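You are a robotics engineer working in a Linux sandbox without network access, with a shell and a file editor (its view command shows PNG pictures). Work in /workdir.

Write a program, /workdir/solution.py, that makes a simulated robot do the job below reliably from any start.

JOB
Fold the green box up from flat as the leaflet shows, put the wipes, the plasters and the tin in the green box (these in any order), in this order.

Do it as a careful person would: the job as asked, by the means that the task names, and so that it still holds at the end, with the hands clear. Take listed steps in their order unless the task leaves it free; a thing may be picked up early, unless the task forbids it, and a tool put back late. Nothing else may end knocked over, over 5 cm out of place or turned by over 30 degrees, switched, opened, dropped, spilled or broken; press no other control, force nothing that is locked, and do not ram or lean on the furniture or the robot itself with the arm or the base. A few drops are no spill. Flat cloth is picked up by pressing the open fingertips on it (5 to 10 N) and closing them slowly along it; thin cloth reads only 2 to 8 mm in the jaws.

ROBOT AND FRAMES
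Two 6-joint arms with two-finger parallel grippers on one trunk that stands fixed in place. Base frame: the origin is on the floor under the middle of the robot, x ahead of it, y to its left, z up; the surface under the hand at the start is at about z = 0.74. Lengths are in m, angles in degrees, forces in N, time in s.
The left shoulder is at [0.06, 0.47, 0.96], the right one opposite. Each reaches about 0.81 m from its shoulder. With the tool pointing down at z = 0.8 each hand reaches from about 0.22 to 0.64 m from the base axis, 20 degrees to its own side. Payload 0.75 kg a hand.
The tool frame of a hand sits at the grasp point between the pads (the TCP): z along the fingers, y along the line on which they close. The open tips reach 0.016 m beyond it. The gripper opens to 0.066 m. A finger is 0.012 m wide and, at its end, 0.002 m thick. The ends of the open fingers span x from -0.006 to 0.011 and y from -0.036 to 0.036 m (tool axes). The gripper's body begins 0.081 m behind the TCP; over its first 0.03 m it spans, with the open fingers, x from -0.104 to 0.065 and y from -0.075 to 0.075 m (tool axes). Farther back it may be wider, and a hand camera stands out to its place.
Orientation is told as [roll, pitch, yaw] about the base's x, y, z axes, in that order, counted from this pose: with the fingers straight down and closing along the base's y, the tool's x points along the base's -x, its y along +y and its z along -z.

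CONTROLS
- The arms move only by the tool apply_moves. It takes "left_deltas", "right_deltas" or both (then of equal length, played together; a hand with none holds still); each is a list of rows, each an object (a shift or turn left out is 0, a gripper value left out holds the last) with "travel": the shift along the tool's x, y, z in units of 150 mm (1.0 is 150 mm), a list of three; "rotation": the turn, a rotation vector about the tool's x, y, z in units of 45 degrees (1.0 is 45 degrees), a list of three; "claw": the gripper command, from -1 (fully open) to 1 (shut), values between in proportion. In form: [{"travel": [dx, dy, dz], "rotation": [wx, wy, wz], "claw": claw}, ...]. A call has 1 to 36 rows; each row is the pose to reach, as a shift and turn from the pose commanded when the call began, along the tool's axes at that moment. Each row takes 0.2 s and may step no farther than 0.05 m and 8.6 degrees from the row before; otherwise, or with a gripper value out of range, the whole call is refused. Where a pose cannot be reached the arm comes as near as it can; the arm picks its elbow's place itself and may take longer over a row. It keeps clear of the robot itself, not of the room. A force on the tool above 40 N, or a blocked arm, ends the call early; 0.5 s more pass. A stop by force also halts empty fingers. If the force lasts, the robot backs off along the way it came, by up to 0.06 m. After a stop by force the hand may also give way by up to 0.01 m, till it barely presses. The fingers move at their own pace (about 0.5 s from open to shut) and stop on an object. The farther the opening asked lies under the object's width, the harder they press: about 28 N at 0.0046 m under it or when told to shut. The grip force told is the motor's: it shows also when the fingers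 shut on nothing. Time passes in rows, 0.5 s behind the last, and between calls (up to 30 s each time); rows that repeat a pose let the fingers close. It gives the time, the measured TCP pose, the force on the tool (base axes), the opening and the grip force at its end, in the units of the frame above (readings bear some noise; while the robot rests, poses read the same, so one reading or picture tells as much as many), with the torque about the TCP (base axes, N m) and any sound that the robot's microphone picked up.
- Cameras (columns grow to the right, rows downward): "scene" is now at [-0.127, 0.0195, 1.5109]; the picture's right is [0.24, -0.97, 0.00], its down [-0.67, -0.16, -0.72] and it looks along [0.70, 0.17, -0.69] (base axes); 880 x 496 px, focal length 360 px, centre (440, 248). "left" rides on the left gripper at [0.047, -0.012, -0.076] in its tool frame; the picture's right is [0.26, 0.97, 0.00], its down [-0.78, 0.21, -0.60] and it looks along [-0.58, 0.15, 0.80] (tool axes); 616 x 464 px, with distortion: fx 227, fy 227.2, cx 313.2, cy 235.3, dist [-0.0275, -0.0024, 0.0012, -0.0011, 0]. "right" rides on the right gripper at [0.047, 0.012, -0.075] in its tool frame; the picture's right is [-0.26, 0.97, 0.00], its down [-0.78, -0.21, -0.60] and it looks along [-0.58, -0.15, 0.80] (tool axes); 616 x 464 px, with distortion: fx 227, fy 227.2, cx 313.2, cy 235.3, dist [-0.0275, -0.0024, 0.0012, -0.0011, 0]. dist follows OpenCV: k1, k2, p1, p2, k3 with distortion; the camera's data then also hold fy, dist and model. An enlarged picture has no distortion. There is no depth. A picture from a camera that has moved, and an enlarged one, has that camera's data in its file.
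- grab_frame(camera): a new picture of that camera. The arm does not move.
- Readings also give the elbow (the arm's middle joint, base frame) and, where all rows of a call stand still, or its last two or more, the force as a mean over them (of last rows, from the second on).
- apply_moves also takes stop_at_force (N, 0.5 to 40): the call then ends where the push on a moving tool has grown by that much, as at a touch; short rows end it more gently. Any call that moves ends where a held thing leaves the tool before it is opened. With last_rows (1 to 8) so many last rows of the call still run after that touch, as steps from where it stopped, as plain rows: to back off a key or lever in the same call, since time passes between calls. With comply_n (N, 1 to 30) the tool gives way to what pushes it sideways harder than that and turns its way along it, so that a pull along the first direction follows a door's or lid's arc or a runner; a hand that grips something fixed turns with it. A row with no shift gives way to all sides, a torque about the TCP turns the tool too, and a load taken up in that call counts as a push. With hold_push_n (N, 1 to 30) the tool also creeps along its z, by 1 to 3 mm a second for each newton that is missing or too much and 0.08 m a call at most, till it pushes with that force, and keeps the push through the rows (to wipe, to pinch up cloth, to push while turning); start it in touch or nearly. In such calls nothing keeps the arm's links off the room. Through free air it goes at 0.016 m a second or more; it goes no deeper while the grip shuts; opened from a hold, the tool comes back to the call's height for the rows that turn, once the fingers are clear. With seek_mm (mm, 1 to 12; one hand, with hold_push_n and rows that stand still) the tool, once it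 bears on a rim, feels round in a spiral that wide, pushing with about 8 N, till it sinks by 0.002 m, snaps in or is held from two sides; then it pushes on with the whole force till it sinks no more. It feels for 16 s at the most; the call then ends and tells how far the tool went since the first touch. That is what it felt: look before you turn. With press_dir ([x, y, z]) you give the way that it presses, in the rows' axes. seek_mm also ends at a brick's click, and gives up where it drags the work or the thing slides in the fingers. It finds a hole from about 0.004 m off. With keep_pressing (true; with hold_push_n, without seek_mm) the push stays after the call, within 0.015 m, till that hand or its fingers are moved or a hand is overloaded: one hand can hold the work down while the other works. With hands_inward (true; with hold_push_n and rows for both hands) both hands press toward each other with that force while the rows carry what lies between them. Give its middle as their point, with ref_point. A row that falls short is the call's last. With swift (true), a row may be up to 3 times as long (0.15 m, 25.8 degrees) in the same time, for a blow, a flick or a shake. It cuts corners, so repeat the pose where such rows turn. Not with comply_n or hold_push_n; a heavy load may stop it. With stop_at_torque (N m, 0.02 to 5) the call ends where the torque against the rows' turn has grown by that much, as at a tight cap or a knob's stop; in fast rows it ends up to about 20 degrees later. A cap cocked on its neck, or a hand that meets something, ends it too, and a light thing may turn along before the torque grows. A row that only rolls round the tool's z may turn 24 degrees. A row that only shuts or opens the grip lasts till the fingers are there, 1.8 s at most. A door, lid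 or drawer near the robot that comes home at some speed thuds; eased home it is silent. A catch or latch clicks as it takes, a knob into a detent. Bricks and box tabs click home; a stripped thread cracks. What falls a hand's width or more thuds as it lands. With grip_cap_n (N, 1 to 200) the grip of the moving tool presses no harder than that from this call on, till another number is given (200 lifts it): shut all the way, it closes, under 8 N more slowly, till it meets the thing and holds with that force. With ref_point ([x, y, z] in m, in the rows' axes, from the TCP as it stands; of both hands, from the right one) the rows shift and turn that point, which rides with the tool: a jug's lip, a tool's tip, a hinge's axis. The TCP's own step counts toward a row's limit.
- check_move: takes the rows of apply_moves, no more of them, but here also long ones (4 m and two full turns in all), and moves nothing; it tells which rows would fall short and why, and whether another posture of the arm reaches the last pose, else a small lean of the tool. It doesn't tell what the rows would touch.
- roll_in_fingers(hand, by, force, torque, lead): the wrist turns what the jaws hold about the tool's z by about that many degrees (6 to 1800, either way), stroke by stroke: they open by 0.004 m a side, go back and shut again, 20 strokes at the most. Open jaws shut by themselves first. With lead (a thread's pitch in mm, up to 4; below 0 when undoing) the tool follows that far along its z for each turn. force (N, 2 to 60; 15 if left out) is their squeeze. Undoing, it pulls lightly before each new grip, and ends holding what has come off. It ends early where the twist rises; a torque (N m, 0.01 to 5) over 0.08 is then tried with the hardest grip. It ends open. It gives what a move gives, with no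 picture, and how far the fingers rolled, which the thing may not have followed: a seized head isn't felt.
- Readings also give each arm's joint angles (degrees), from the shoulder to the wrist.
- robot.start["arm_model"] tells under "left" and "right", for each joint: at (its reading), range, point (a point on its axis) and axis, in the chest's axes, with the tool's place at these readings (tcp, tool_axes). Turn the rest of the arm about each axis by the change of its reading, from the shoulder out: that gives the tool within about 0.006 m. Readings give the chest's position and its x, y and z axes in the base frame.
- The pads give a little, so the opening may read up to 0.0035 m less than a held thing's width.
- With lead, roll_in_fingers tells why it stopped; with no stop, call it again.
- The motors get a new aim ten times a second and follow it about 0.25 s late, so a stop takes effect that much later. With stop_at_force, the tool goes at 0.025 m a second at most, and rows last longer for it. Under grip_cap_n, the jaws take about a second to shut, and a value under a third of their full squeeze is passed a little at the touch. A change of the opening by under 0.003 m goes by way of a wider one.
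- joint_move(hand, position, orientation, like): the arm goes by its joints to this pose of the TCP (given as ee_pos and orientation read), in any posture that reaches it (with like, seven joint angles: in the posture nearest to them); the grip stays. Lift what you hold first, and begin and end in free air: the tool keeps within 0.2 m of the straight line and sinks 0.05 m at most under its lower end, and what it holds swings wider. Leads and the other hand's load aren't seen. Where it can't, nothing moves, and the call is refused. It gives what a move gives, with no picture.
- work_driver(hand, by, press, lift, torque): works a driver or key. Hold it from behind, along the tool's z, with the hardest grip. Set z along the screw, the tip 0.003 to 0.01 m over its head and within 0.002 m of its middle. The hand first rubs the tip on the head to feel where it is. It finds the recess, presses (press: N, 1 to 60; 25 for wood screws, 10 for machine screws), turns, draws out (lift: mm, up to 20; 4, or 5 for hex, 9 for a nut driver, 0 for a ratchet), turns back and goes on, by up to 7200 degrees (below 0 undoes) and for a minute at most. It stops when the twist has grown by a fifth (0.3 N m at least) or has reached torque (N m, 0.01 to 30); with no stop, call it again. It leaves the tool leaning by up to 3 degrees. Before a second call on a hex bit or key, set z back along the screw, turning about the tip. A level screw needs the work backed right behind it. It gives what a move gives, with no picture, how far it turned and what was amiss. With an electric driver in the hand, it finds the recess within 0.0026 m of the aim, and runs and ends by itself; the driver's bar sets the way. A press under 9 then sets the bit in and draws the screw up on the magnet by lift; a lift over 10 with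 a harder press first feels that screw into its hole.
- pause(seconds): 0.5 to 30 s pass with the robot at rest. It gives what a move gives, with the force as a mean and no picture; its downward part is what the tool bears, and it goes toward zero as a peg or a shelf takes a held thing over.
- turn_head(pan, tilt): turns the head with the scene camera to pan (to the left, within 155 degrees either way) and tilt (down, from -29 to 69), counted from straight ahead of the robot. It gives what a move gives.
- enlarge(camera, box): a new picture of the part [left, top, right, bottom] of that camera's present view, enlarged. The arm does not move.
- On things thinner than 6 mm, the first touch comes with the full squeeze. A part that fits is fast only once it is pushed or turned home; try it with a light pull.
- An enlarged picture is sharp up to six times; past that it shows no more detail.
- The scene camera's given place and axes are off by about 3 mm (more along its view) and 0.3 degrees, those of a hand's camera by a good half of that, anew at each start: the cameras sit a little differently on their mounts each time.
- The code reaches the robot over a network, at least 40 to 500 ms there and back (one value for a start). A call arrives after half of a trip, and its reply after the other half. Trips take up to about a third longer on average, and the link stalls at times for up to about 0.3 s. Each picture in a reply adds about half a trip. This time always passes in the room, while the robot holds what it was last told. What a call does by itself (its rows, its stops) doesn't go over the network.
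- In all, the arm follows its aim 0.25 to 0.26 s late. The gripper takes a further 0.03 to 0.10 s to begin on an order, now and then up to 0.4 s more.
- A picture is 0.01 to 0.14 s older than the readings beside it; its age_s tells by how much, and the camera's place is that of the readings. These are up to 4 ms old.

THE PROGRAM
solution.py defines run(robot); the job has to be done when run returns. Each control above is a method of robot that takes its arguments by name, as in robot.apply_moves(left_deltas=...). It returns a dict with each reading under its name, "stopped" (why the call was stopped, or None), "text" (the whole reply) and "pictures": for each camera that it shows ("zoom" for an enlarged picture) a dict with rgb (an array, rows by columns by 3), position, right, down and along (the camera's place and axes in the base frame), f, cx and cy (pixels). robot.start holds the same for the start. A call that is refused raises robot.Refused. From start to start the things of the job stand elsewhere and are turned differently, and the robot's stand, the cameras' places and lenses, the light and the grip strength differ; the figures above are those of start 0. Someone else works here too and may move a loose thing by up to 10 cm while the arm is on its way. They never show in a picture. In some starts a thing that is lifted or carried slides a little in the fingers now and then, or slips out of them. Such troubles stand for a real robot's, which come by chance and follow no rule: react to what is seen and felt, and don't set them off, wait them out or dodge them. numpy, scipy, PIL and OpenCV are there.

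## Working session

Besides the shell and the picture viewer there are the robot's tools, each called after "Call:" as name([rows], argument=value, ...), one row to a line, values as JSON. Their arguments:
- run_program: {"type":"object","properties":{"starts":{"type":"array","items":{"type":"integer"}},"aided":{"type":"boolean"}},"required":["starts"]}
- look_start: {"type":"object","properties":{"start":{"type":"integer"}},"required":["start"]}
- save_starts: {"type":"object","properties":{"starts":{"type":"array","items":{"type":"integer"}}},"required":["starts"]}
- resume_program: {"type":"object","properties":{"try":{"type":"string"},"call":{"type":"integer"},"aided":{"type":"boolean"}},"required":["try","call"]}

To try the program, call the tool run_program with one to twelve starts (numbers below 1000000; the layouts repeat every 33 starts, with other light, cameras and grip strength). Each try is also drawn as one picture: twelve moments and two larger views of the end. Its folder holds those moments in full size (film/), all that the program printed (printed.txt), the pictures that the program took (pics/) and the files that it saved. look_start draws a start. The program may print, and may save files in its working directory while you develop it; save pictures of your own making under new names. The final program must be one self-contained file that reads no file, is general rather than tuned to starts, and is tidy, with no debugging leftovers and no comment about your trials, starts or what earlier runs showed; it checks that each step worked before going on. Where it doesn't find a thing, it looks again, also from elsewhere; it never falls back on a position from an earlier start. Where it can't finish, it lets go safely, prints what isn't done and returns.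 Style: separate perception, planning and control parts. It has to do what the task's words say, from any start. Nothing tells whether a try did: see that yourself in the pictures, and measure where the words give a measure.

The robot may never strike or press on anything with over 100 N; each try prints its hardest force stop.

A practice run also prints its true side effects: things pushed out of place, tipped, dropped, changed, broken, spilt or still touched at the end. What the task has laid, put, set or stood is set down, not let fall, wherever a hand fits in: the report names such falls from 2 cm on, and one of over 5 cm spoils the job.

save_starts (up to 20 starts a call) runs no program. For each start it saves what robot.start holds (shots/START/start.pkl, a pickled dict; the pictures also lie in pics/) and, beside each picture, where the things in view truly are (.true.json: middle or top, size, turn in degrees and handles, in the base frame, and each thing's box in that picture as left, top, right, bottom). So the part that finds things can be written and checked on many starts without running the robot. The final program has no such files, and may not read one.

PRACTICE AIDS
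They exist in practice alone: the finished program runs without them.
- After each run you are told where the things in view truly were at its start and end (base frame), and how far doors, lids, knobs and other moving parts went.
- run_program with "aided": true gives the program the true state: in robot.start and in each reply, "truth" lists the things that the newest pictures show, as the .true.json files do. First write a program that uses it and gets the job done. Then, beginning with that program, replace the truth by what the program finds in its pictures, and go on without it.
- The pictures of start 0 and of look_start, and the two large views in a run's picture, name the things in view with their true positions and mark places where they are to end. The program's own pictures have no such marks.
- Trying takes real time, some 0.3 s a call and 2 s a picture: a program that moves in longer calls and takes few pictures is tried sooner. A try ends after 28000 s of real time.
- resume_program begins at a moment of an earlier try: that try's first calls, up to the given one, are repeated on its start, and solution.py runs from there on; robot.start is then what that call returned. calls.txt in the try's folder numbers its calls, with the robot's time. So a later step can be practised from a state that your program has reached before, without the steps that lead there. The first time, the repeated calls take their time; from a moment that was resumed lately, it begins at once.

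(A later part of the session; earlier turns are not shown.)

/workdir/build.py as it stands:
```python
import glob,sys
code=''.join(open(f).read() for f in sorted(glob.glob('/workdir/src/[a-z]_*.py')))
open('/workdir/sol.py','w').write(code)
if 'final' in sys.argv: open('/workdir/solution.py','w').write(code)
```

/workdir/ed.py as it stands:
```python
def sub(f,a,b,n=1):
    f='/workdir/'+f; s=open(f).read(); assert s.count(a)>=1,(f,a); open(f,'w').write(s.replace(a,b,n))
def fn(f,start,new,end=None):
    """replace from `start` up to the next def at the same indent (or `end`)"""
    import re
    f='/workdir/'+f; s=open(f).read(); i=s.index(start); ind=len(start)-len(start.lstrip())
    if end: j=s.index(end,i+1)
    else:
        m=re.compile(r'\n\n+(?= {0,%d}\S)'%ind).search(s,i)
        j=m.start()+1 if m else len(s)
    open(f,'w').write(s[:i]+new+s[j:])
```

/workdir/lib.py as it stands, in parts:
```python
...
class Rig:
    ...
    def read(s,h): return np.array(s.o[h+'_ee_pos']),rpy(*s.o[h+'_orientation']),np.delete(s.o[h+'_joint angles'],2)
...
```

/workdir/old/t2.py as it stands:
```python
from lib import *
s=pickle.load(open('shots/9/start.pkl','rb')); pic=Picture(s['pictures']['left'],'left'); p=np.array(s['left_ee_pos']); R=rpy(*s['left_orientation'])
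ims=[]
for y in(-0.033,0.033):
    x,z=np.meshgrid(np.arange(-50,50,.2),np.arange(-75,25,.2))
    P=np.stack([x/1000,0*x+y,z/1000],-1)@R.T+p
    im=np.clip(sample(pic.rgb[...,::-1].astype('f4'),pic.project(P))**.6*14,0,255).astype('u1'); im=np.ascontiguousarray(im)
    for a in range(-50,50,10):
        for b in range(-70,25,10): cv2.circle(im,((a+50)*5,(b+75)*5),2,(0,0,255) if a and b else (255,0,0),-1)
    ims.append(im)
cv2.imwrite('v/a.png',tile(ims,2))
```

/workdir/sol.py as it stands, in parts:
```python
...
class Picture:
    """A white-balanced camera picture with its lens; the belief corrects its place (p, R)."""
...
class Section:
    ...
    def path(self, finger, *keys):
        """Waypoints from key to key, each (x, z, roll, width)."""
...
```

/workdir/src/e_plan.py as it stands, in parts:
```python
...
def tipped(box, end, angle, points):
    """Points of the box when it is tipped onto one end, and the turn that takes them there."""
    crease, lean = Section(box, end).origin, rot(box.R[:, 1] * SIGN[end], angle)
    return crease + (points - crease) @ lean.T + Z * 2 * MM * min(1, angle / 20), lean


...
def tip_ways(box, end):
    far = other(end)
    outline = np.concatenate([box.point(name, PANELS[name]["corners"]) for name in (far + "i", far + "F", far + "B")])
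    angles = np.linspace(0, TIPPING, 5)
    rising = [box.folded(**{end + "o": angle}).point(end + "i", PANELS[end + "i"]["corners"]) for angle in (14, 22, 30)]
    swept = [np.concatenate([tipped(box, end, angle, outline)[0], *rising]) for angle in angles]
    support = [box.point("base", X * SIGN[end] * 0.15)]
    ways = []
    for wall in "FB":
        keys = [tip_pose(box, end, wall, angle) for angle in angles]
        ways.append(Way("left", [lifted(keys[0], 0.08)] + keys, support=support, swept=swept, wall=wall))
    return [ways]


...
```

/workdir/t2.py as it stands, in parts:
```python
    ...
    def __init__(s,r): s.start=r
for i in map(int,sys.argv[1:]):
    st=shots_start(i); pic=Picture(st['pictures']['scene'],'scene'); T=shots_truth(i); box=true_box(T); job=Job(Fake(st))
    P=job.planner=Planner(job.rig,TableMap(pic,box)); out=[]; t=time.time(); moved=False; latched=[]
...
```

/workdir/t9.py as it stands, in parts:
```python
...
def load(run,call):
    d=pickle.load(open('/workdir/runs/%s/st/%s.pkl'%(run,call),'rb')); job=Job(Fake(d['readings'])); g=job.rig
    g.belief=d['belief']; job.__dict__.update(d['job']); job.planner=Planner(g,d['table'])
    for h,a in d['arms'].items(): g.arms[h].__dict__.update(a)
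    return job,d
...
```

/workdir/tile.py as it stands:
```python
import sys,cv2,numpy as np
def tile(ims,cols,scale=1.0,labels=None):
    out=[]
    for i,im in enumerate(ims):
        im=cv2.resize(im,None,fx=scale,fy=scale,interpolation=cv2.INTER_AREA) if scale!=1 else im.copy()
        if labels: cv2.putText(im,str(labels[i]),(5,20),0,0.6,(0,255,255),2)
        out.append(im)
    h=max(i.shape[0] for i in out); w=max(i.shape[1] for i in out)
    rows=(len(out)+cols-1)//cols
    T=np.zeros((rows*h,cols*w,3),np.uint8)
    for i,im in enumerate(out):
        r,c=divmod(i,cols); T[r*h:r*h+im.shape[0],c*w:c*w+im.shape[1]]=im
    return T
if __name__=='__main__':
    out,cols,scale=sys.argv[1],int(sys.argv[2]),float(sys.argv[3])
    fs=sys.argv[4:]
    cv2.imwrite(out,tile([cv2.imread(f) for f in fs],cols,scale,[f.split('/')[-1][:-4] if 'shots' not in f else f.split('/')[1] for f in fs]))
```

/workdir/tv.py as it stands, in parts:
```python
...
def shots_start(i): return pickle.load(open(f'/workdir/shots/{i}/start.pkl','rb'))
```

View /workdir/v/a.png

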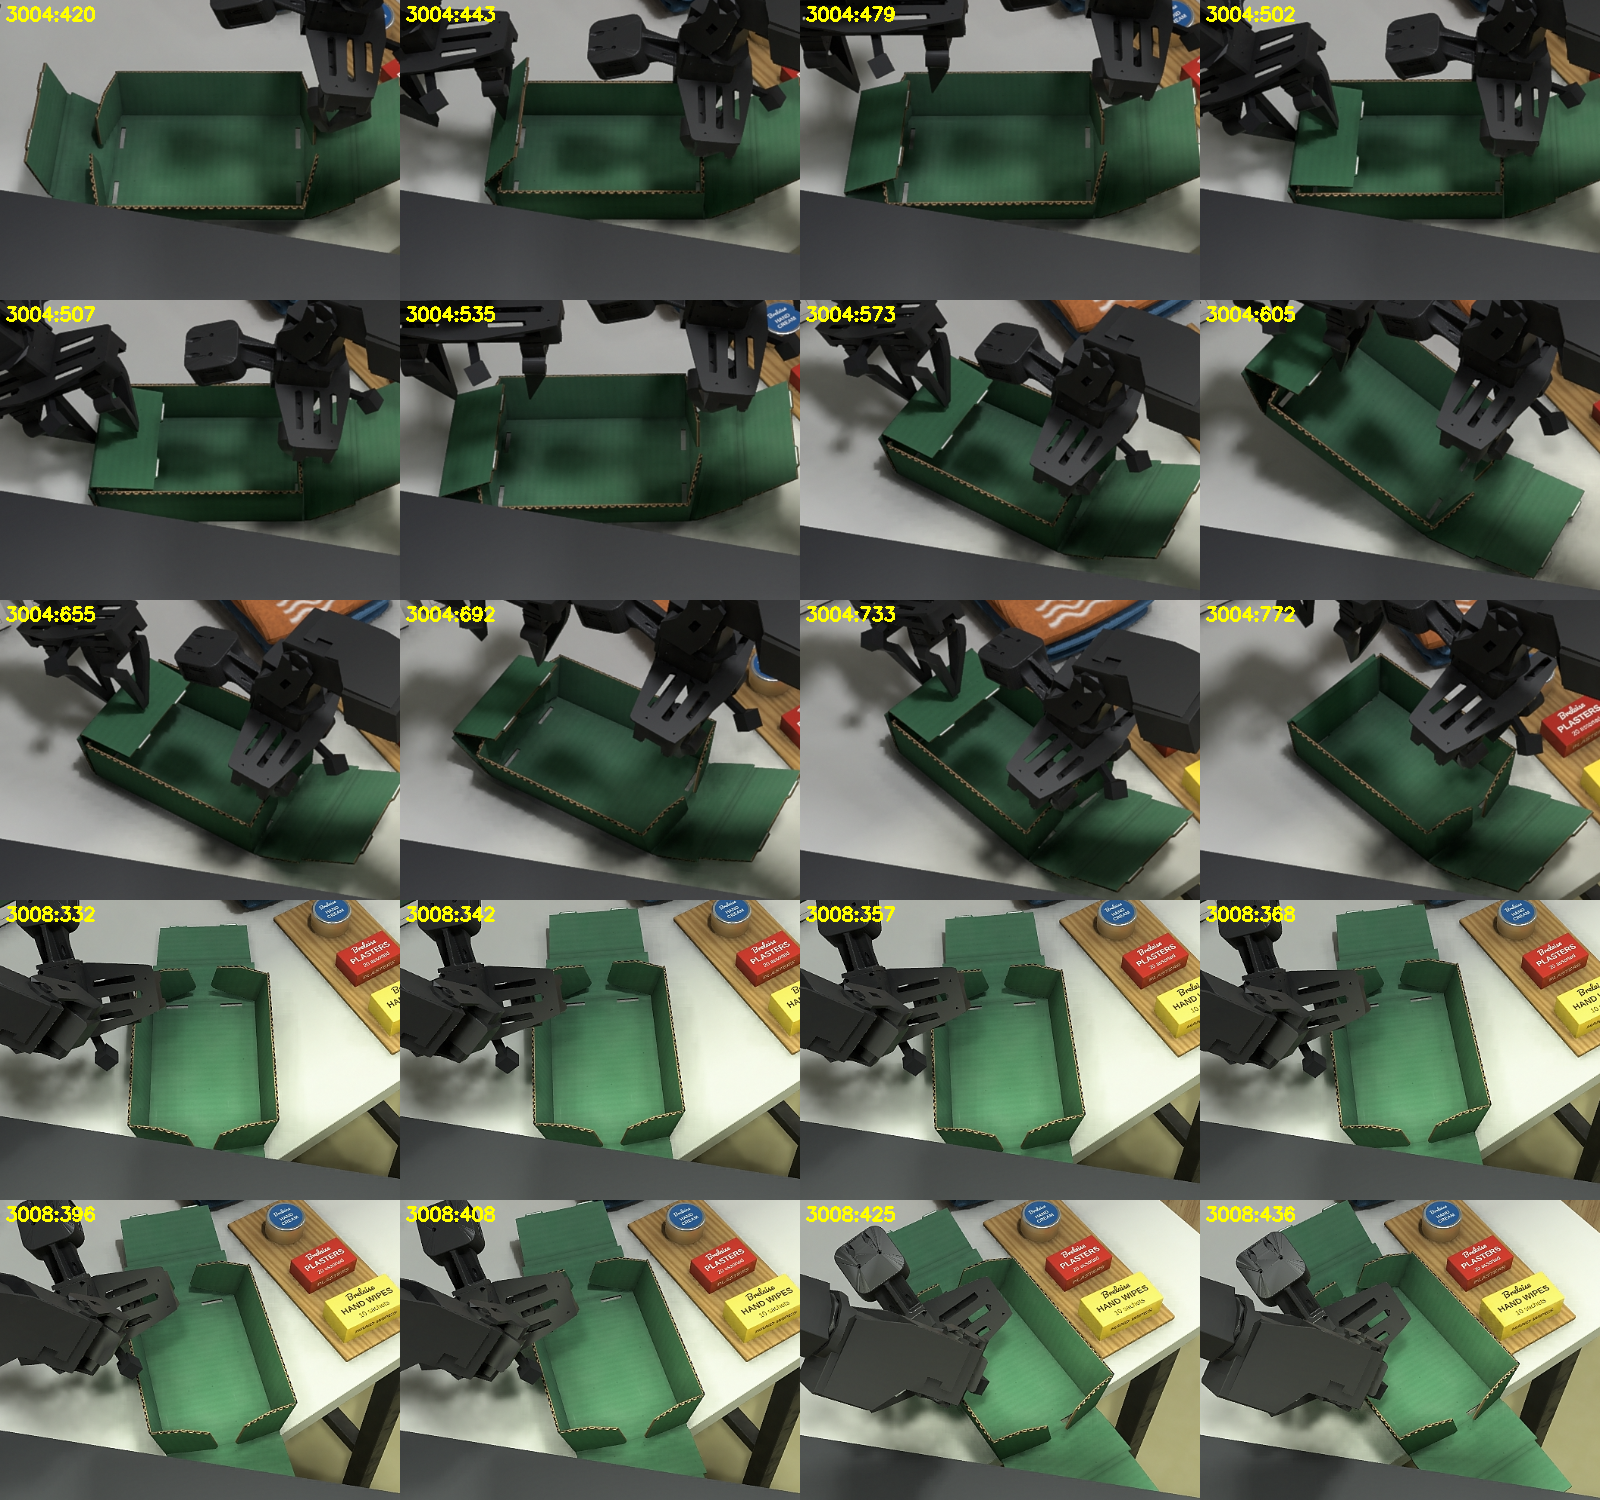

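```bash
cd /workdir; cat > e1.py <<'E'
from ed import *
sub('src/e_plan.py','''    swept = [np.concatenate([tipped(box, end, angle, outline)[0], *rising]) for angle in angles]
''','''    rising += [tipped(box, end, angle, outline)[0] for angle in (7, 12)]
    swept = [np.concatenate([tipped(box, end, angle, outline)[0], *rising]) for angle in angles]
''')
E
python3 e1.py; python3 build.py
(python3 t2.py $(seq 0 16) > v/p1.txt 2>&1 & python3 t2.py $(seq 17 32) > v/p2.txt 2>&1; wait); grep '!\|NOROUTE\|Trace' v/p1.txt v/p2.txt | cut -c1-250; cat v/p1.txt v/p2.txt | sed 's/tuR.*//; s/tuL.*//' | cut -c1-200
```

```text
0 7s >0(0.36,0.45,-45 m18) >F(0.36,0.39,-60 m30) >F(0.39,0.33,30 m37) >F(0.32,0.36,-45 m33) >F(0.30,0.38,75 m13) tiL >F(0.27,0.21,90 m25) tiR 
1 6s >0(0.37,0.36,-53 m19) >F(0.31,0.25,97 m32) >F(0.38,0.21,37 m25) >B(0.31,0.30,-53 m24) >B(0.35,0.22,-98 m13) tiL >F(0.29,0.16,-263 m25) tiR 
2 8s >0(0.36,0.34,-63 m19) >F(0.37,0.23,72 m27) >F(0.37,0.19,267 m22) tiL >F(0.42,0.20,252 m27) tiR >F(0.34,0.11,267 m41) 
3 9s >0(0.40,0.28,-67 m23) >B(0.29,0.18,-82 m35) tiL >B(0.38,0.16,-277 m40) tiR >F(0.34,0.16,-262 m42) 
4 5s >0(0.38,0.26,-75 m25) >F(0.36,0.16,-105 m25) tiL >F(0.41,0.22,-105 m29) tiR >B(0.32,0.14,-90 m41) 
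5 6s >0(0.37,0.23,-82 m25) >F(0.34,0.21,-112 m41) >B(0.28,0.15,-82 m19) tiL >B(0.43,0.21,-112 m21) tiR >B(0.29,0.10,-97 m39) 
6 9s >-65(0.44,0.12,-92 m23) >F(0.50,0.24,-47 m30) >B(0.51,0.16,118 m36) >B(0.48,0.17,58 m41) tiL >B(0.47,0.08,73 m41) tiR 
7 11s >F(0.41,0.28,-5 m26) >B(0.51,0.15,55 m24) tiL tiR >B(0.47,0.12,70 m45) 
8 6s >0(0.41,0.29,-63 m27) >B(0.32,0.22,-78 m35) tiL >B(0.44,0.26,-108 m41) tiR >F(0.35,0.17,-93 m40) 
9 7s >F(0.37,0.12,-105 m32) tiL >B(0.38,0.09,-285 m39) tiR 
10 11s >-65(0.42,0.16,-125 m31) >0(0.36,0.14,-125 m31) >F(0.39,0.16,-80 m29) >B(0.48,0.19,55 m24) tiL tiR >B(0.42,0.14,55 m49) 
11 7s >0(0.40,0.29,-65 m25) >F(0.34,0.26,-65 m30) tiL >B(0.40,0.21,-275 m39) tiR >F(0.33,0.18,-275 m41) 
12 9s >0(0.40,0.30,-68 m27) tiL >F(0.45,0.31,-98 m41) tiR >F(0.34,0.19,-113 m45) 
13 10s >0(0.36,0.24,-13 m23) >F(0.33,0.15,32 m34) >F(0.41,0.19,-88 m33) tiL >F(0.42,0.18,-268 m41) tiR >F(0.35,0.12,-268 m45) 
14 11s >0(0.38,0.20,-57 m39) >F(0.35,0.14,18 m32) >F(0.38,0.12,-102 m43) tiL >B(0.38,0.12,-282 m42) tiR >F(0.33,0.11,-267 m41) 
15 9s >0(0.47,0.25,-83 m30) >F(0.41,0.22,-158 m24) >B(0.49,0.16,-308 m32) tiR tiL >B(0.47,0.12,-293 m42) 
16 7s >0(0.37,0.37,-21 m19) >F(0.37,0.25,69 m22) >F(0.36,0.29,99 m44) >B(0.43,0.23,69 m21) tiL >B(0.39,0.22,84 m30) tiR >F(0.31,0.14,84 m47) 
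17 6s >0(0.36,0.35,-59 m33) >F(0.39,0.33,46 m32) tiL >F(0.29,0.20,91 m40) tiR 
18 9s >0(0.37,0.24,-81 m22) >B(0.30,0.21,-81 m38) tiL >B(0.43,0.26,-111 m36) tiR >F(0.34,0.17,-96 m45) 
19 9s >0(0.39,0.18,-80 m35) >B(0.30,0.18,-80 m40) >B(0.37,0.15,-95 m34) tiL >F(0.39,0.14,-275 m42) tiR >F(0.33,0.08,-275 m48) 
20 6s >0(0.39,0.30,-8 m23) >B(0.30,0.21,-83 m42) tiL >B(0.45,0.24,-113 m39) tiR >F(0.34,0.17,-98 m48) 
21 9s >0(0.39,0.22,-77 m26) >B(0.31,0.20,-77 m35) tiL >B(0.43,0.23,-107 m41) tiR >B(0.34,0.16,-92 m41) 
22 9s >0(0.37,0.29,-31 m22) >F(0.39,0.23,-76 m26) >B(0.30,0.19,-91 m39) >B(0.46,0.16,59 m26) tiL >B(0.39,0.14,89 m33) tiR >B(0.37,0.08,44 m35) 
23 9s >0(0.38,0.19,-71 m34) >B(0.31,0.19,-101 m42) >B(0.38,0.12,-101 m42) tiL >B(0.38,0.12,-281 m42) tiR >F(0.34,0.09,-266 m44) 
24 9s >0(0.39,0.17,-72 m25) >F(0.35,0.16,-42 m34) >F(0.38,0.16,-87 m19) tiL >F(0.39,0.11,-267 m29) tiR >F(0.30,0.05,-267 m37) 
25 8s >0(0.41,0.30,-53 m22) tiL >F(0.44,0.28,-98 m39) tiR >F(0.35,0.18,-98 m46) 
26 10s >0(0.38,0.31,-33 m27) >F(0.39,0.17,-78 m32) >B(0.30,0.17,-78 m30) tiL >B(0.41,0.17,-273 m42) tiR >F(0.38,0.13,-258 m41) 
27 6s >0(0.37,0.38,-29 m23) >F(0.37,0.26,76 m23) >F(0.40,0.26,76 m28) tiL >F(0.30,0.17,91 m30) tiR 
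28 10s >0(0.38,0.21,-64 m39) >F(0.34,0.16,-139 m34) >F(0.40,0.18,-94 m38) tiL >F(0.40,0.16,-274 m40) tiR >F(0.37,0.12,-259 m41) 
29 9s >0(0.38,0.31,-21 m29) >F(0.39,0.21,-96 m24) >B(0.29,0.18,-81 m25) tiL >B(0.44,0.22,-111 m40) tiR >B(0.33,0.16,-81 m40) 
30 10s >0(0.37,0.23,-39 m23) >F(0.37,0.15,-84 m26) >B(0.28,0.15,-84 m27) tiL >B(0.39,0.14,-279 m42) tiR >F(0.34,0.11,-264 m43) 
31 7s >0(0.36,0.45,-59 m26) >F(0.38,0.35,46 m22) >B(0.30,0.36,-74 m40) >B(0.27,0.29,-89 m22) tiL >B(0.36,0.35,-239 m29) tiR >F(0.30,0.21,-284 m32) 
32 9s >0(0.37,0.30,-26 m23) >F(0.37,0.21,-86 m23) >B(0.28,0.17,-86 m26) tiL >B(0.37,0.17,-281 m37) tiR >F(0.31,0.14,-266 m42) 
```

```bash
cd /workdir; python3 - <<'E'
s=open('t2.py').read()
s=s.replace("""for i in map(int,sys.argv[1:]):
    st=shots_start(i); pic=Picture(st['pictures']['scene'],'scene');""","""import glob,json
for run in sys.argv[1:]:
    i=int(run.split('start')[1])%33; st=shots_start(i)
    f=[f for f in sorted(glob.glob(run+'/pics/*_scene.png')) if not os.path.basename(f).startswith('000')][0]
    j=json.load(open(f[:-4]+'.json')); j['rgb']=cv2.imread(f)[...,::-1]; pic=Picture(j,'scene');""")
open('t18.py','w').write(s)
import cv2,glob,os
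from tile import tile
n='3004'
C=[l.split() for l in open('runs/102_start%s/calls.txt'%n)]; C=[c for c in C if len(c)>3 and c[3]=='enlarge']
fs=sorted(int(os.path.basename(f).split('_')[0]) for f in glob.glob('runs/102_start%s/pics/*_zoom.png'%n))
ims=[];labs=[]
for c,k in zip(C,fs):
    if 415<float(c[1])<495:
        im=cv2.imread('runs/102_start3004/pics/%03d_zoom.png'%k); ims.append(cv2.resize(im,(440,248))); labs.append(c[1])
cv2.imwrite('v/a.png',tile(ims,4,1,labs))
E
(python3 t18.py runs/101_* > v/p1.txt 2>&1 & python3 t18.py runs/102_* > v/p2.txt 2>&1; wait); cat v/p1.txt v/p2.txt | sed 's/ t:.*//' | cut -c1-270
```

```text
0 7s >0(0.36,0.44,-45 m18) >F(0.36,0.38,-60 m26) >F(0.39,0.33,30 m34) >F(0.32,0.36,-45 m33) >B(0.27,0.22,-90 m21) tiL >B(0.36,0.29,-240 m23) tiR >F(0.32,0.21,-285 m32) tuR14 >F(0.33,0.18,-120 m38) tuL9
1 6s >0(0.35,0.36,-53 m13) >F(0.31,0.25,97 m32) >F(0.37,0.22,67 m24) >F(0.31,0.27,127 m23) >F(0.35,0.22,262 m11) tiL >F(0.29,0.15,97 m23) tiR tuR9 >F(0.32,0.16,277 m34) tuL9
2 9s >0(0.34,0.29,-63 m13) >0(0.34,0.29,-63 m8) beF!8 >F(0.34,0.20,-123 m24) >F(0.37,0.13,-108 m28) tiL >B(0.39,0.17,-273 m33) tiR >B(0.34,0.16,-258 m37) tuR14 >B(0.31,0.13,-93 m40) tuL9 >F(0.31,0.08,-78 m39)
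5 6s >0(0.38,0.25,-82 m22) >F(0.34,0.21,-112 m45) >F(0.35,0.19,-97 m18) tiL >F(0.43,0.22,-112 m26) tiR >B(0.29,0.11,-97 m39) tuL9 >B(0.35,0.09,53 m40) tuR9
6 10s >-65(0.45,0.21,-92 m28) >F(0.42,0.21,28 m41) >F(0.47,0.08,-107 m41) tiL >F(0.48,0.17,-122 m41) tiR >F(0.44,0.14,-107 m41) tuL14 >F(0.42,0.14,58 m47) tuR9 >B(0.39,0.04,-62 m40)
10 10s >-65(0.38,0.16,-125 m29) >F(0.42,0.17,-65 m32) >F(0.39,0.20,-140 m40) tiR >F(0.39,0.04,-110 m40) tiL tuL9 >F(0.38,0.04,-260 m43) tuR9 >F(0.38,-0.02,-200 m46)
14 11s >0(0.38,0.18,-57 m35) >F(0.32,0.15,33 m33) >F(0.38,0.12,-102 m43) tiL >F(0.42,0.17,-267 m40) tiR >F(0.35,0.09,-267 m48) tuR9 >F(0.35,0.03,-132 m42) tuL9 >F(0.33,0.02,-177 m45)
20 7s >0(0.39,0.30,-8 m23) >B(0.30,0.21,-83 m42) tiL >B(0.45,0.24,-113 m39) tiR >F(0.34,0.17,-98 m48) tuL9 >F(0.34,0.12,52 m41) tuR9
24 9s >0(0.39,0.17,-72 m25) >B(0.29,0.17,-87 m39) >B(0.36,0.11,-102 m28) tiL >B(0.38,0.09,-282 m40) tiR >B(0.35,0.04,-282 m33) tuR9 >F(0.35,0.04,-132 m43) tuL9 >F(0.36,0.04,-177 m40)
25 9s >0(0.41,0.28,-53 m26) tiL >F(0.44,0.28,-98 m39) tiR >F(0.35,0.18,-98 m46) tuL14 >F(0.35,0.13,37 m41) tuR9 >F(0.35,0.15,67 m41)
0 8s >0(0.36,0.44,-45 m18) >F(0.36,0.38,-60 m26) >F(0.38,0.33,30 m33) >F(0.32,0.36,-45 m32) >B(0.27,0.21,-90 m15) tiL >B(0.36,0.29,-240 m23) tiR >F(0.30,0.20,-285 m34) tuR9 >B(0.29,0.20,-90 m38) tuL9
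1 7s >0(0.37,0.37,-53 m20) >F(0.32,0.25,97 m34) >F(0.38,0.21,37 m26) >B(0.31,0.30,-53 m24) >B(0.28,0.19,-83 m16) tiL >B(0.37,0.19,-278 m27) tiR >F(0.31,0.18,-263 m36) tuR9 >B(0.31,0.13,-98 m46) tuL9
5 9s >0(0.38,0.25,-82 m22) >F(0.34,0.21,-112 m45) >F(0.35,0.19,-97 m18) tiL >F(0.37,0.16,-277 m28) tiR >F(0.29,0.11,-277 m39) tuR9 >F(0.34,0.07,-127 m38) tuL9 >F(0.32,0.13,-202 m40)
16 7s >0(0.37,0.38,-21 m17) >F(0.37,0.32,-66 m24) >F(0.34,0.22,-126 m26) >F(0.37,0.23,-96 m18) tiL >F(0.43,0.26,-111 m32) tiR >F(0.36,0.13,-126 m32) tuL9 >F(0.33,0.17,-261 m40) tuR14
17 5s >0(0.36,0.36,-59 m33) >F(0.39,0.33,46 m26) tiL >F(0.29,0.20,91 m40) tiR tuR14 >F(0.36,0.17,226 m45) tuL9
23 10s >0(0.40,0.21,-71 m27) >B(0.31,0.19,-101 m42) >B(0.38,0.12,-101 m45) tiL >B(0.38,0.12,-281 m42) tiR >F(0.35,0.09,-266 m42) tuR9 >F(0.35,0.03,-131 m45) tuL9 >F(0.37,0.03,-176 m43)
24 8s >0(0.39,0.17,-72 m25) >B(0.29,0.17,-87 m39) >B(0.36,0.11,-102 m28) tiL >B(0.38,0.09,-282 m38) tiR >B(0.35,0.04,-282 m33) tuR9 >F(0.35,0.03,-132 m43) tuL9 >F(0.36,0.04,-177 m40)
27 6s >0(0.37,0.39,-29 m23) >F(0.37,0.26,76 m24) >B(0.40,0.26,76 m28) tiL >F(0.28,0.18,91 m38) tiR tuR9 >F(0.33,0.17,256 m45) tuL9
28 10s >0(0.37,0.19,-64 m32) >B(0.32,0.16,-139 m33) >F(0.40,0.18,-94 m40) tiL >F(0.40,0.18,-274 m40) tiR >F(0.37,0.12,-259 m41) tuR9 >F(0.34,0.04,-124 m43) tuL9 >F(0.32,0.03,-79 m39)
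31 7s >0(0.36,0.45,-59 m26) >F(0.39,0.33,31 m31) >F(0.32,0.42,-44 m33) >B(0.27,0.27,-89 m25) tiL >B(0.36,0.33,-239 m26) tiR >F(0.30,0.21,-284 m34) tuR14 >F(0.33,0.20,-119 m37) tuL14
```

View /workdir/v/a.png

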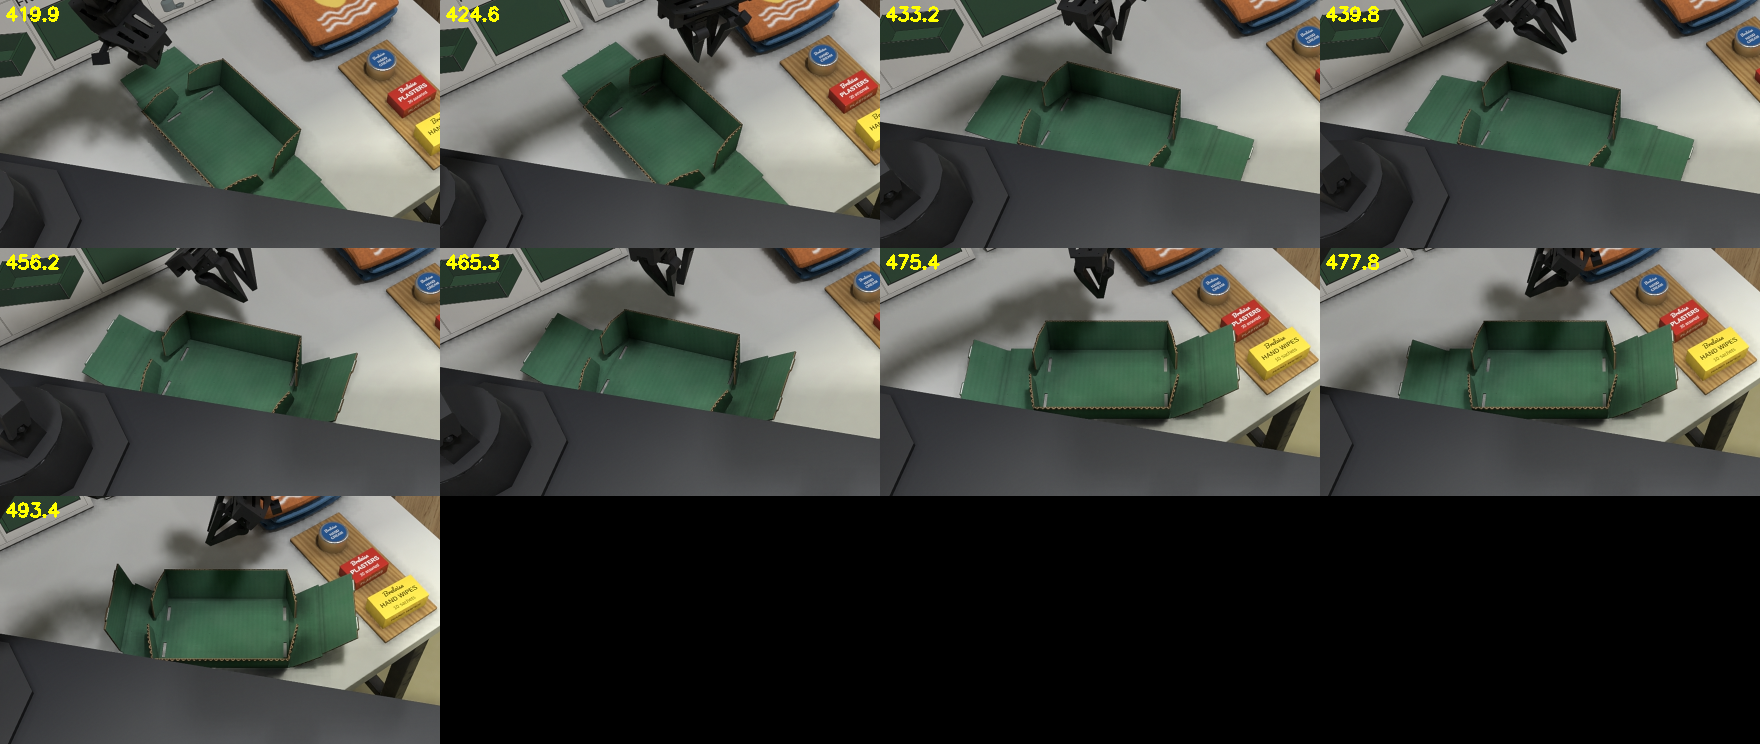

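```bash
cd /workdir && cmp solution.py keep/sol_102.py && echo same && wc solution.py && diff solution.py sol.py; python3 -m pyflakes solution.py 2>&1 | head; grep -n -i -E "truth|open\(|pickle|imwrite|\.save|start [0-9]|trial|TODO|debug" solution.py | head -20
```

```text
same
  2317  13844 111473 solution.py
923a924
>     rising += [tipped(box, end, angle, outline)[0] for angle in (7, 12)]
python3.13: No module named pyflakes
630:        trial = Sighting(start, pics, reaches[-4:])
631:        if trial.score < best.score + 4 or trial.confirmed < best.confirmed + 2:
633:        best, prior, parts = trial, start, trial.wrong & parts
```

```bash
cd /workdir && sed -n 1,330p solution.py
```

```text
"""Folds the green box up from flat and puts the wipes, the plasters and the tin into it.

GEOMETRY    the arms' kinematics and the box as a tree of hinged panels
PERCEPTION  finds the box, the goods and the free table in pictures, and calibrates the arms
PLANNING    hand poses for each fold, and places on the table where all of them are reachable
CONTROL     moves the soft arms through true poses
JOB         looks, picks the next step, does it and looks again

Lengths are in metres and angles in degrees; tables of box measures and fold keys are in millimetres.
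A hand's pose is the point midway between its fingertips and the tool's axes.
"""
import re
from collections import Counter

import cv2
import numpy as np
from scipy.sparse import csr_matrix
from scipy.sparse.csgraph import dijkstra
from scipy.spatial.transform import Rotation

# ---------------------------------------------------------------------------------------------
# GEOMETRY
# ---------------------------------------------------------------------------------------------

X, Y, Z = np.eye(3)
RAD = np.pi / 180
MM = 0.001
TABLE_Z = 0.74

R_DOWN = np.diag([-1.0, 1.0, -1.0])
HALF_TURN = np.diag([-1.0, -1.0, 1.0])
FLANGE_TO_TOOL = np.array([[0.0, 0, 1], [0, 1, 0], [-1, 0, 0]])
SHOULDER = {"left": np.array([0.06, 0.47, 0.96]), "right": np.array([0.06, -0.47, 0.96])}
SENSE = {"left": -1, "right": 1}
UPPER_ARM, FOREARM, HAND = np.array([0.06, 0.0, 0.3]), 0.3, 0.2
TIP = np.array([0.004, 0.0, 0.016])
FULL_OPEN = 0.066


def unit(v):
    return np.asarray(v, float) / np.linalg.norm(v)


def turn(vector):
    """Rotation matrix of a rotation vector."""
    return cv2.Rodrigues(np.radians(np.asarray(vector, float)))[0]


def rot(axis, angle):
    return turn(unit(axis) * angle)


def rotvec(R):
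    return Rotation.from_matrix(R).as_rotvec(degrees=True)


def rpy(roll, pitch, yaw):
    return rot(Z, yaw) @ rot(Y, pitch) @ rot(X, roll) @ R_DOWN


def tool_axes(pointing, closing):
    z = unit(pointing)
    y = unit(closing - z * (closing @ z))
    return np.c_[np.cross(y, z), y, z]


def polar(radius, angle):
    return radius * np.array([np.cos(angle * RAD), np.sin(angle * RAD)])


def wrap(angle, period=360):
    return (angle + period / 2) % period - period / 2


def gap(across, up):
    """Distance from a block, given the distances beyond its side and beyond its top."""
    return np.hypot(np.maximum(across, 0), np.maximum(up, 0)) + np.minimum(np.maximum(across, up), 0)


def chain(hand, q):
    """TCP pose for six joint angles, with each joint's axis and a point on it."""
    s, p = SENSE[hand], SHOULDER[hand]
    R, axes, points = np.eye(3), [], []
    links = (None, UPPER_ARM, FOREARM * X, None, None, HAND * X)
    for axis, angle, link in zip((s * Z, Y, Y, s * X, Y, s * X), q - np.array([0, 0, 90, 0, 0, 0]), links):
        axes.append(R @ axis)
        points.append(p)
        R = R @ turn(axis * angle)
        if link is not None:
            p = p + R @ link
    return p, R @ FLANGE_TO_TOOL, np.array(axes), np.array(points)


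def tool_poses(hand, q):
    """TCP poses for any array of joint angles."""
    def turned(a, b, angle):
        return a * np.cos(angle) + b * np.sin(angle), b * np.cos(angle) - a * np.sin(angle)

    s, angles = SENSE[hand], np.moveaxis(q * RAD, -1, 0)[..., None]
    x, y = turned(X, Y, s * angles[0])
    z, x = turned(Z, x, angles[1])
    elbow = SHOULDER[hand] + UPPER_ARM[0] * x + UPPER_ARM[2] * z
    z, x = turned(z, x, angles[2] - np.pi / 2)
    wrist = elbow + FOREARM * x
    y, z = turned(y, z, s * angles[3])
    z, x = turned(z, x, angles[4])
    y, z = turned(y, z, s * angles[5])
    return wrist + HAND * x, np.stack([x, y, z], -1) @ FLANGE_TO_TOOL


def posture(hand, p, R):
    """Joint angles (elbow up, wrist bent down), spare reach, wrist and elbow for any array of TCP poses."""
    s, upper = SENSE[hand], np.linalg.norm(UPPER_ARM)
    wrist = p - HAND * R[..., 2]
    x, y, z = np.moveaxis(wrist - SHOULDER[hand], -1, 0)
    out, far, yaw = np.hypot(x, y), np.sqrt(x * x + y * y + z * z), np.arctan2(y, x)
    rise = np.arctan2(z, out) + np.arccos(np.clip((upper ** 2 + far ** 2 - FOREARM ** 2) / (2 * upper * far), -1, 1))
    slope = np.arctan2(z - upper * np.sin(rise), out - upper * np.cos(rise))
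    forward = np.stack([np.cos(slope) * np.cos(yaw), np.cos(slope) * np.sin(yaw), np.sin(slope)], -1)
    side = np.stack([-np.sin(yaw), np.cos(yaw), 0 * yaw], -1)
    W = np.stack([forward, side, np.cross(forward, side)], -2) @ R @ FLANGE_TO_TOOL.T
    shoulder = np.pi / 2 - np.arctan2(UPPER_ARM[0], UPPER_ARM[2]) - rise
    q = np.stack([s * yaw, shoulder, np.pi / 2 - shoulder - slope, s * np.arctan2(W[..., 1, 0], -W[..., 2, 0]),
                  np.arccos(np.clip(W[..., 0, 0], -1, 1)), s * np.arctan2(W[..., 0, 1], W[..., 0, 2])], -1)
    return q / RAD, upper + FOREARM - far, wrist, wrist - FOREARM * forward


CARD = 0.0028
FLOOR_Z = TABLE_Z + CARD / 2
HALF_LENGTH, HALF_WIDTH, WALL = 98.3, 61.5, 58.0
SIGN = {"F": -1, "B": 1, "L": -1, "R": 1}
EARS = ("LF", "RF", "LB", "RB")
ALL_PARTS = ("F", "B", *EARS, "L", "R")


def blank_panels():
    """Panels of the blank: parent, a point on the crease, its axis, corners, and which sides are cut edges.

    F and B are the long walls; each end L and R has two ears and a flap of outer wall, top strip and inner wall.
    """
    corners = [(HALF_LENGTH * sx, HALF_WIDTH * sy) for sx, sy in ((1, -1), (1, 1), (-1, 1), (-1, -1))]
    panels = {"base": (None, (0, 0, 0), Z, corners, ())}
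    ear = [(95, 64), (149, 65), (152, 67.6), (152, 102.2), (127, 115.5), (95, 117.3)]
    for wall in "FB":
        sy = SIGN[wall]
        corners = [(x, y * sy) for x, y in ((95, HALF_WIDTH), (95, 119.5), (-95, 119.5), (-95, HALF_WIDTH))]
        panels[wall] = ("base", (0, HALF_WIDTH * sy, 0), X * sy, corners, (1,))
        for end in "LR":
            sx = SIGN[end]
            panels[end + wall] = (wall, (95 * sx, 0, 0), -Y * sx, [(x * sx, y * sy) for x, y in ear], (0, 1, 2, 3, 4))
    for end in "LR":
        sx = SIGN[end]
        for part, parent, x0, x1, y0, y1, cut in (("o", "base", HALF_LENGTH, 156.3, 63, 63, (0, 2)),
                                                  ("t", end + "o", 156.3, 163.2, 59, 58.7, (0, 2)),
                                                  ("i", end + "t", 163.2, 219.2, 58.7, 56.3, (0, 1, 2))):
            corners = [(x0 * sx, -y0), (x1 * sx, -y1), (x1 * sx, y1), (x0 * sx, y0)]
            panels[end + part] = (parent, (x0 * sx, 0, 0), -Y * sx, corners, cut)
    return {name: dict(parent=parent, pivot=np.array(pivot) * MM, axis=axis, cut=cut,
                       corners=np.c_[corners, np.zeros(len(corners))] * MM)
            for name, (parent, pivot, axis, corners, cut) in panels.items()}


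def panel_edges(panels):
    """Points along all sides (panel, point, outward direction, cut or not) and each panel's bounding lines."""
    rows, bounds = [], np.zeros((len(panels), 6, 3))
    for k, panel in enumerate(panels.values()):
        corners = panel["corners"]
        for side, (a, b) in enumerate(zip(corners, np.roll(corners, -1, 0))):
            outward = unit(np.cross(b - a, Z))
            outward *= np.sign(outward @ (a - corners.mean(0)))
            bounds[k, side] = outward[0], outward[1], -outward @ a
            count = max(1, int(np.linalg.norm(b - a) / 0.006))
            for point in a + np.outer(np.arange(count) + 0.5, b - a) / count:
                on_tab = abs(point[0]) > 0.219 and 0.020 < abs(point[1]) < 0.044
                rows.append(np.r_[k, point + outward * CARD * on_tab, outward, side in panel["cut"]])
    rows = np.array(rows)
    return rows[:, 0].astype(int), rows[:, 1:4], rows[:, 4:7], rows[:, 7] > 0, bounds


def lineage(name):
    return [name] + lineage(PANELS[name]["parent"]) if name else []


PANELS = blank_panels()
HINGES = list(PANELS)[1:]
MOVES_WITH = np.array([[hinge in lineage(name) for hinge in HINGES] for name in PANELS])
EDGE_PANEL, EDGE_POINT, EDGE_OUTWARD, EDGE_CUT, PANEL_BOUNDS = panel_edges(PANELS)


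class Box:
    """The box on the table, from its state: x, y, yaw and the angles of its creases."""

    def __init__(self, state):
        self.state = np.array(state, float)
        self.p, self.yaw, self.R = np.r_[self.state[:2], FLOOR_Z], self.state[2], rot(Z, self.state[2])
        self.angle = dict(zip(HINGES, self.state[3:]))
        self.frames = {"base": (self.p, self.R)}
        for name in HINGES:
            panel = PANELS[name]
            (p, R), fold = self.frames[panel["parent"]], turn(panel["axis"] * self.angle[name])
            self.frames[name] = p + R @ (panel["pivot"] - fold @ panel["pivot"]), R @ fold
        self.origins, self.axes = (np.array(part) for part in zip(*self.frames.values()))

    def point(self, panel, local):
        p, R = self.frames[panel]
        return np.asarray(local) @ R.T + p

    def place(self, panels, local):
        return self.origins[panels] + np.einsum("nij,nj->ni", self.axes[panels], local)

    def folded(self, **angles):
        return Box(np.r_[self.state[:3], [angles.get(name, self.angle[name]) for name in HINGES]])

    def moved(self, spot):
        return Box(np.r_[spot, self.state[3:]])

    def first_hit(self, eye, points):
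        """Where the ray from the eye through each point meets a panel, as a share of the way to the point."""
        start = np.einsum("pji,pj->pi", self.axes, eye - self.origins)[:, None]
        way = (points - eye) @ self.axes
        share = -start[..., 2] / (way[..., 2] + 1e-12)
        hit = start + way * share[..., None]
        hit[..., 2] = 1
        inside = (hit @ PANEL_BOUNDS.transpose(0, 2, 1)).max(2) <= 0
        return np.where(inside & (share > 0), share, np.inf).min(0)

    def room_inside(self, P):
        """How far within the walls of the finished box the points lie, seen from above."""
        x, y, _ = np.moveaxis(np.abs((P - self.p) @ self.R), -1, 0)
        return np.minimum(0.089 - x, 0.060 - y)

    def distance(self, P):
        """Distance from the ring of walls of the finished box."""
        return gap(np.abs(self.room_inside(P) + 0.005) - 0.005, P[..., 2] - FLOOR_Z - WALL * MM)


GOODS = {"tin": (50, 50, 28), "plasters": (70, 42, 24), "wipes": (86, 46, 30)}
LABEL_RADIUS = 0.021
CIRCLE = np.c_[polar(1, np.arange(0, 360, 7.5)).T, np.zeros(48)]
CUBE_EDGES = np.array([np.roll([t, a, b], axis) for axis in range(3) for a in (-1, 1) for b in (-1, 1)
                       for t in np.linspace(-0.85, 0.85, 8)])


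class Thing:
    """One of the goods at a pose; at rest its z is up, and the jaws take it across its y."""

    def __init__(self, name, size, p, R):
        self.name, self.size, self.p, self.R, self.round = name, size, p, R, name == "tin"
        self.yaw, self.tilt = np.arctan2(R[1, 0], R[0, 0]) / RAD, np.arccos(min(R[2, 2], 1)) / RAD
        self.bottom, self.top = p[2] - size[2] / 2, p[2] + size[2] / 2

    def placed(self, p, R):
        return Thing(self.name, self.size, p, R)

    def carried(self, before, after):
        """The thing after a frame (position, axes) that it rides with has moved."""
        change = after[1] @ before[1].T
        return self.placed(after[0] + change @ (self.p - before[0]), change @ self.R)

    def edges(self):
        return self.p + (np.r_[CIRCLE + Z, CIRCLE - Z] if self.round else CUBE_EDGES) * self.size / 2 @ self.R.T

    def outline(self, eye):
        """Points where its colour ends, as seen from the eye: round the tin's label, or round a whole packet."""
        if self.round:
            return self.p + (CIRCLE * LABEL_RADIUS + Z * self.size[2] / 2) @ self.R.T
        facing = (np.abs(CUBE_EDGES) == 1) & (CUBE_EDGES * ((eye - self.p) @ self.R) > self.size / 2)
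        return self.edges()[facing.sum(1) == 1]

    def distance(self, P):
        local = np.abs((P - self.p) @ self.R)
        x, y, z = np.moveaxis(local - self.size / 2, -1, 0)
        return gap(np.linalg.norm(local[..., :2], axis=-1) - self.size[0] / 2 if self.round else gap(x, y), z)


# ---------------------------------------------------------------------------------------------
# PERCEPTION
# ---------------------------------------------------------------------------------------------

class Picture:
    """A white-balanced camera picture with its lens; the belief corrects its place (p, R)."""

    def __init__(self, data, source, reading=None):
        self.source, self.reading = source, reading
        self.told_p = np.array(data["position"], float)
        self.told_R = Rotation.from_matrix(np.array([data["right"], data["down"], data["along"]]).T).as_matrix()
        self.p, self.R = self.told_p, self.told_R
        self.f = np.array([data["f"], data.get("fy", data["f"])])
        self.c = np.array([data["cx"], data["cy"]]) - 0.5
        self.k = np.array(data.get("dist", np.zeros(5)), float)
        image = cv2.GaussianBlur(data["rgb"].astype(np.float32), (0, 0), 0.6)
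        pixels = image[::4, ::4].reshape(-1, 3)
        darkest = pixels.min(1)
        pale = pixels[(darkest > 0.7 * pixels.max(1)) & (darkest > 0.6 * np.percentile(darkest, 97))]
        white = np.median(pale, 0) if len(pale) > 100 else np.full(3, 170.0)
        self.colour = (image / white).astype(np.float32)

    def project(self, P):
        Q = (P - self.p) @ self.R
        z = np.maximum(Q[..., 2], 0.01)
        x, y, k = Q[..., 0] / z, Q[..., 1] / z, self.k
        r2 = np.minimum(x * x + y * y, 4.0)
        gain = 1 + k[0] * r2 + k[1] * r2 * r2
        return np.stack([x * gain + 2 * k[2] * x * y + k[3] * (r2 + 2 * x * x),
                         y * gain + k[2] * (r2 + 2 * y * y) + 2 * k[3] * x * y], -1) * self.f + self.c

    def shows(self, P, margin=5):
        Q, uv = (P - self.p) @ self.R, self.project(P)
        size = np.array(self.colour.shape[1::-1])
        return ((Q[..., 2] > 0.015) & (np.hypot(Q[..., 0], Q[..., 1]) < 1.8 * Q[..., 2])
                & ((uv > margin) & (uv < size - 1 - margin)).all(-1))

    def sample(self, uv):
        return cv2.remap(self.colour, uv.astype(np.float32), None, cv2.INTER_LINEAR)


def is_card(colour):
    r, g, b = np.moveaxis(colour, -1, 0)
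    return (g - r > 0.11 * (g + r + 0.1)) & (g > b)


def is_cut_edge(colour):
    r, g, b = np.moveaxis(colour, -1, 0)
    return (r - b > 0.1 * (r + b + 0.1)) & ~is_card(colour)


def is_robot(colour, brightest=0.36):
    return (colour.mean(-1) < brightest) & ~is_card(colour) & ~is_cut_edge(colour)
```

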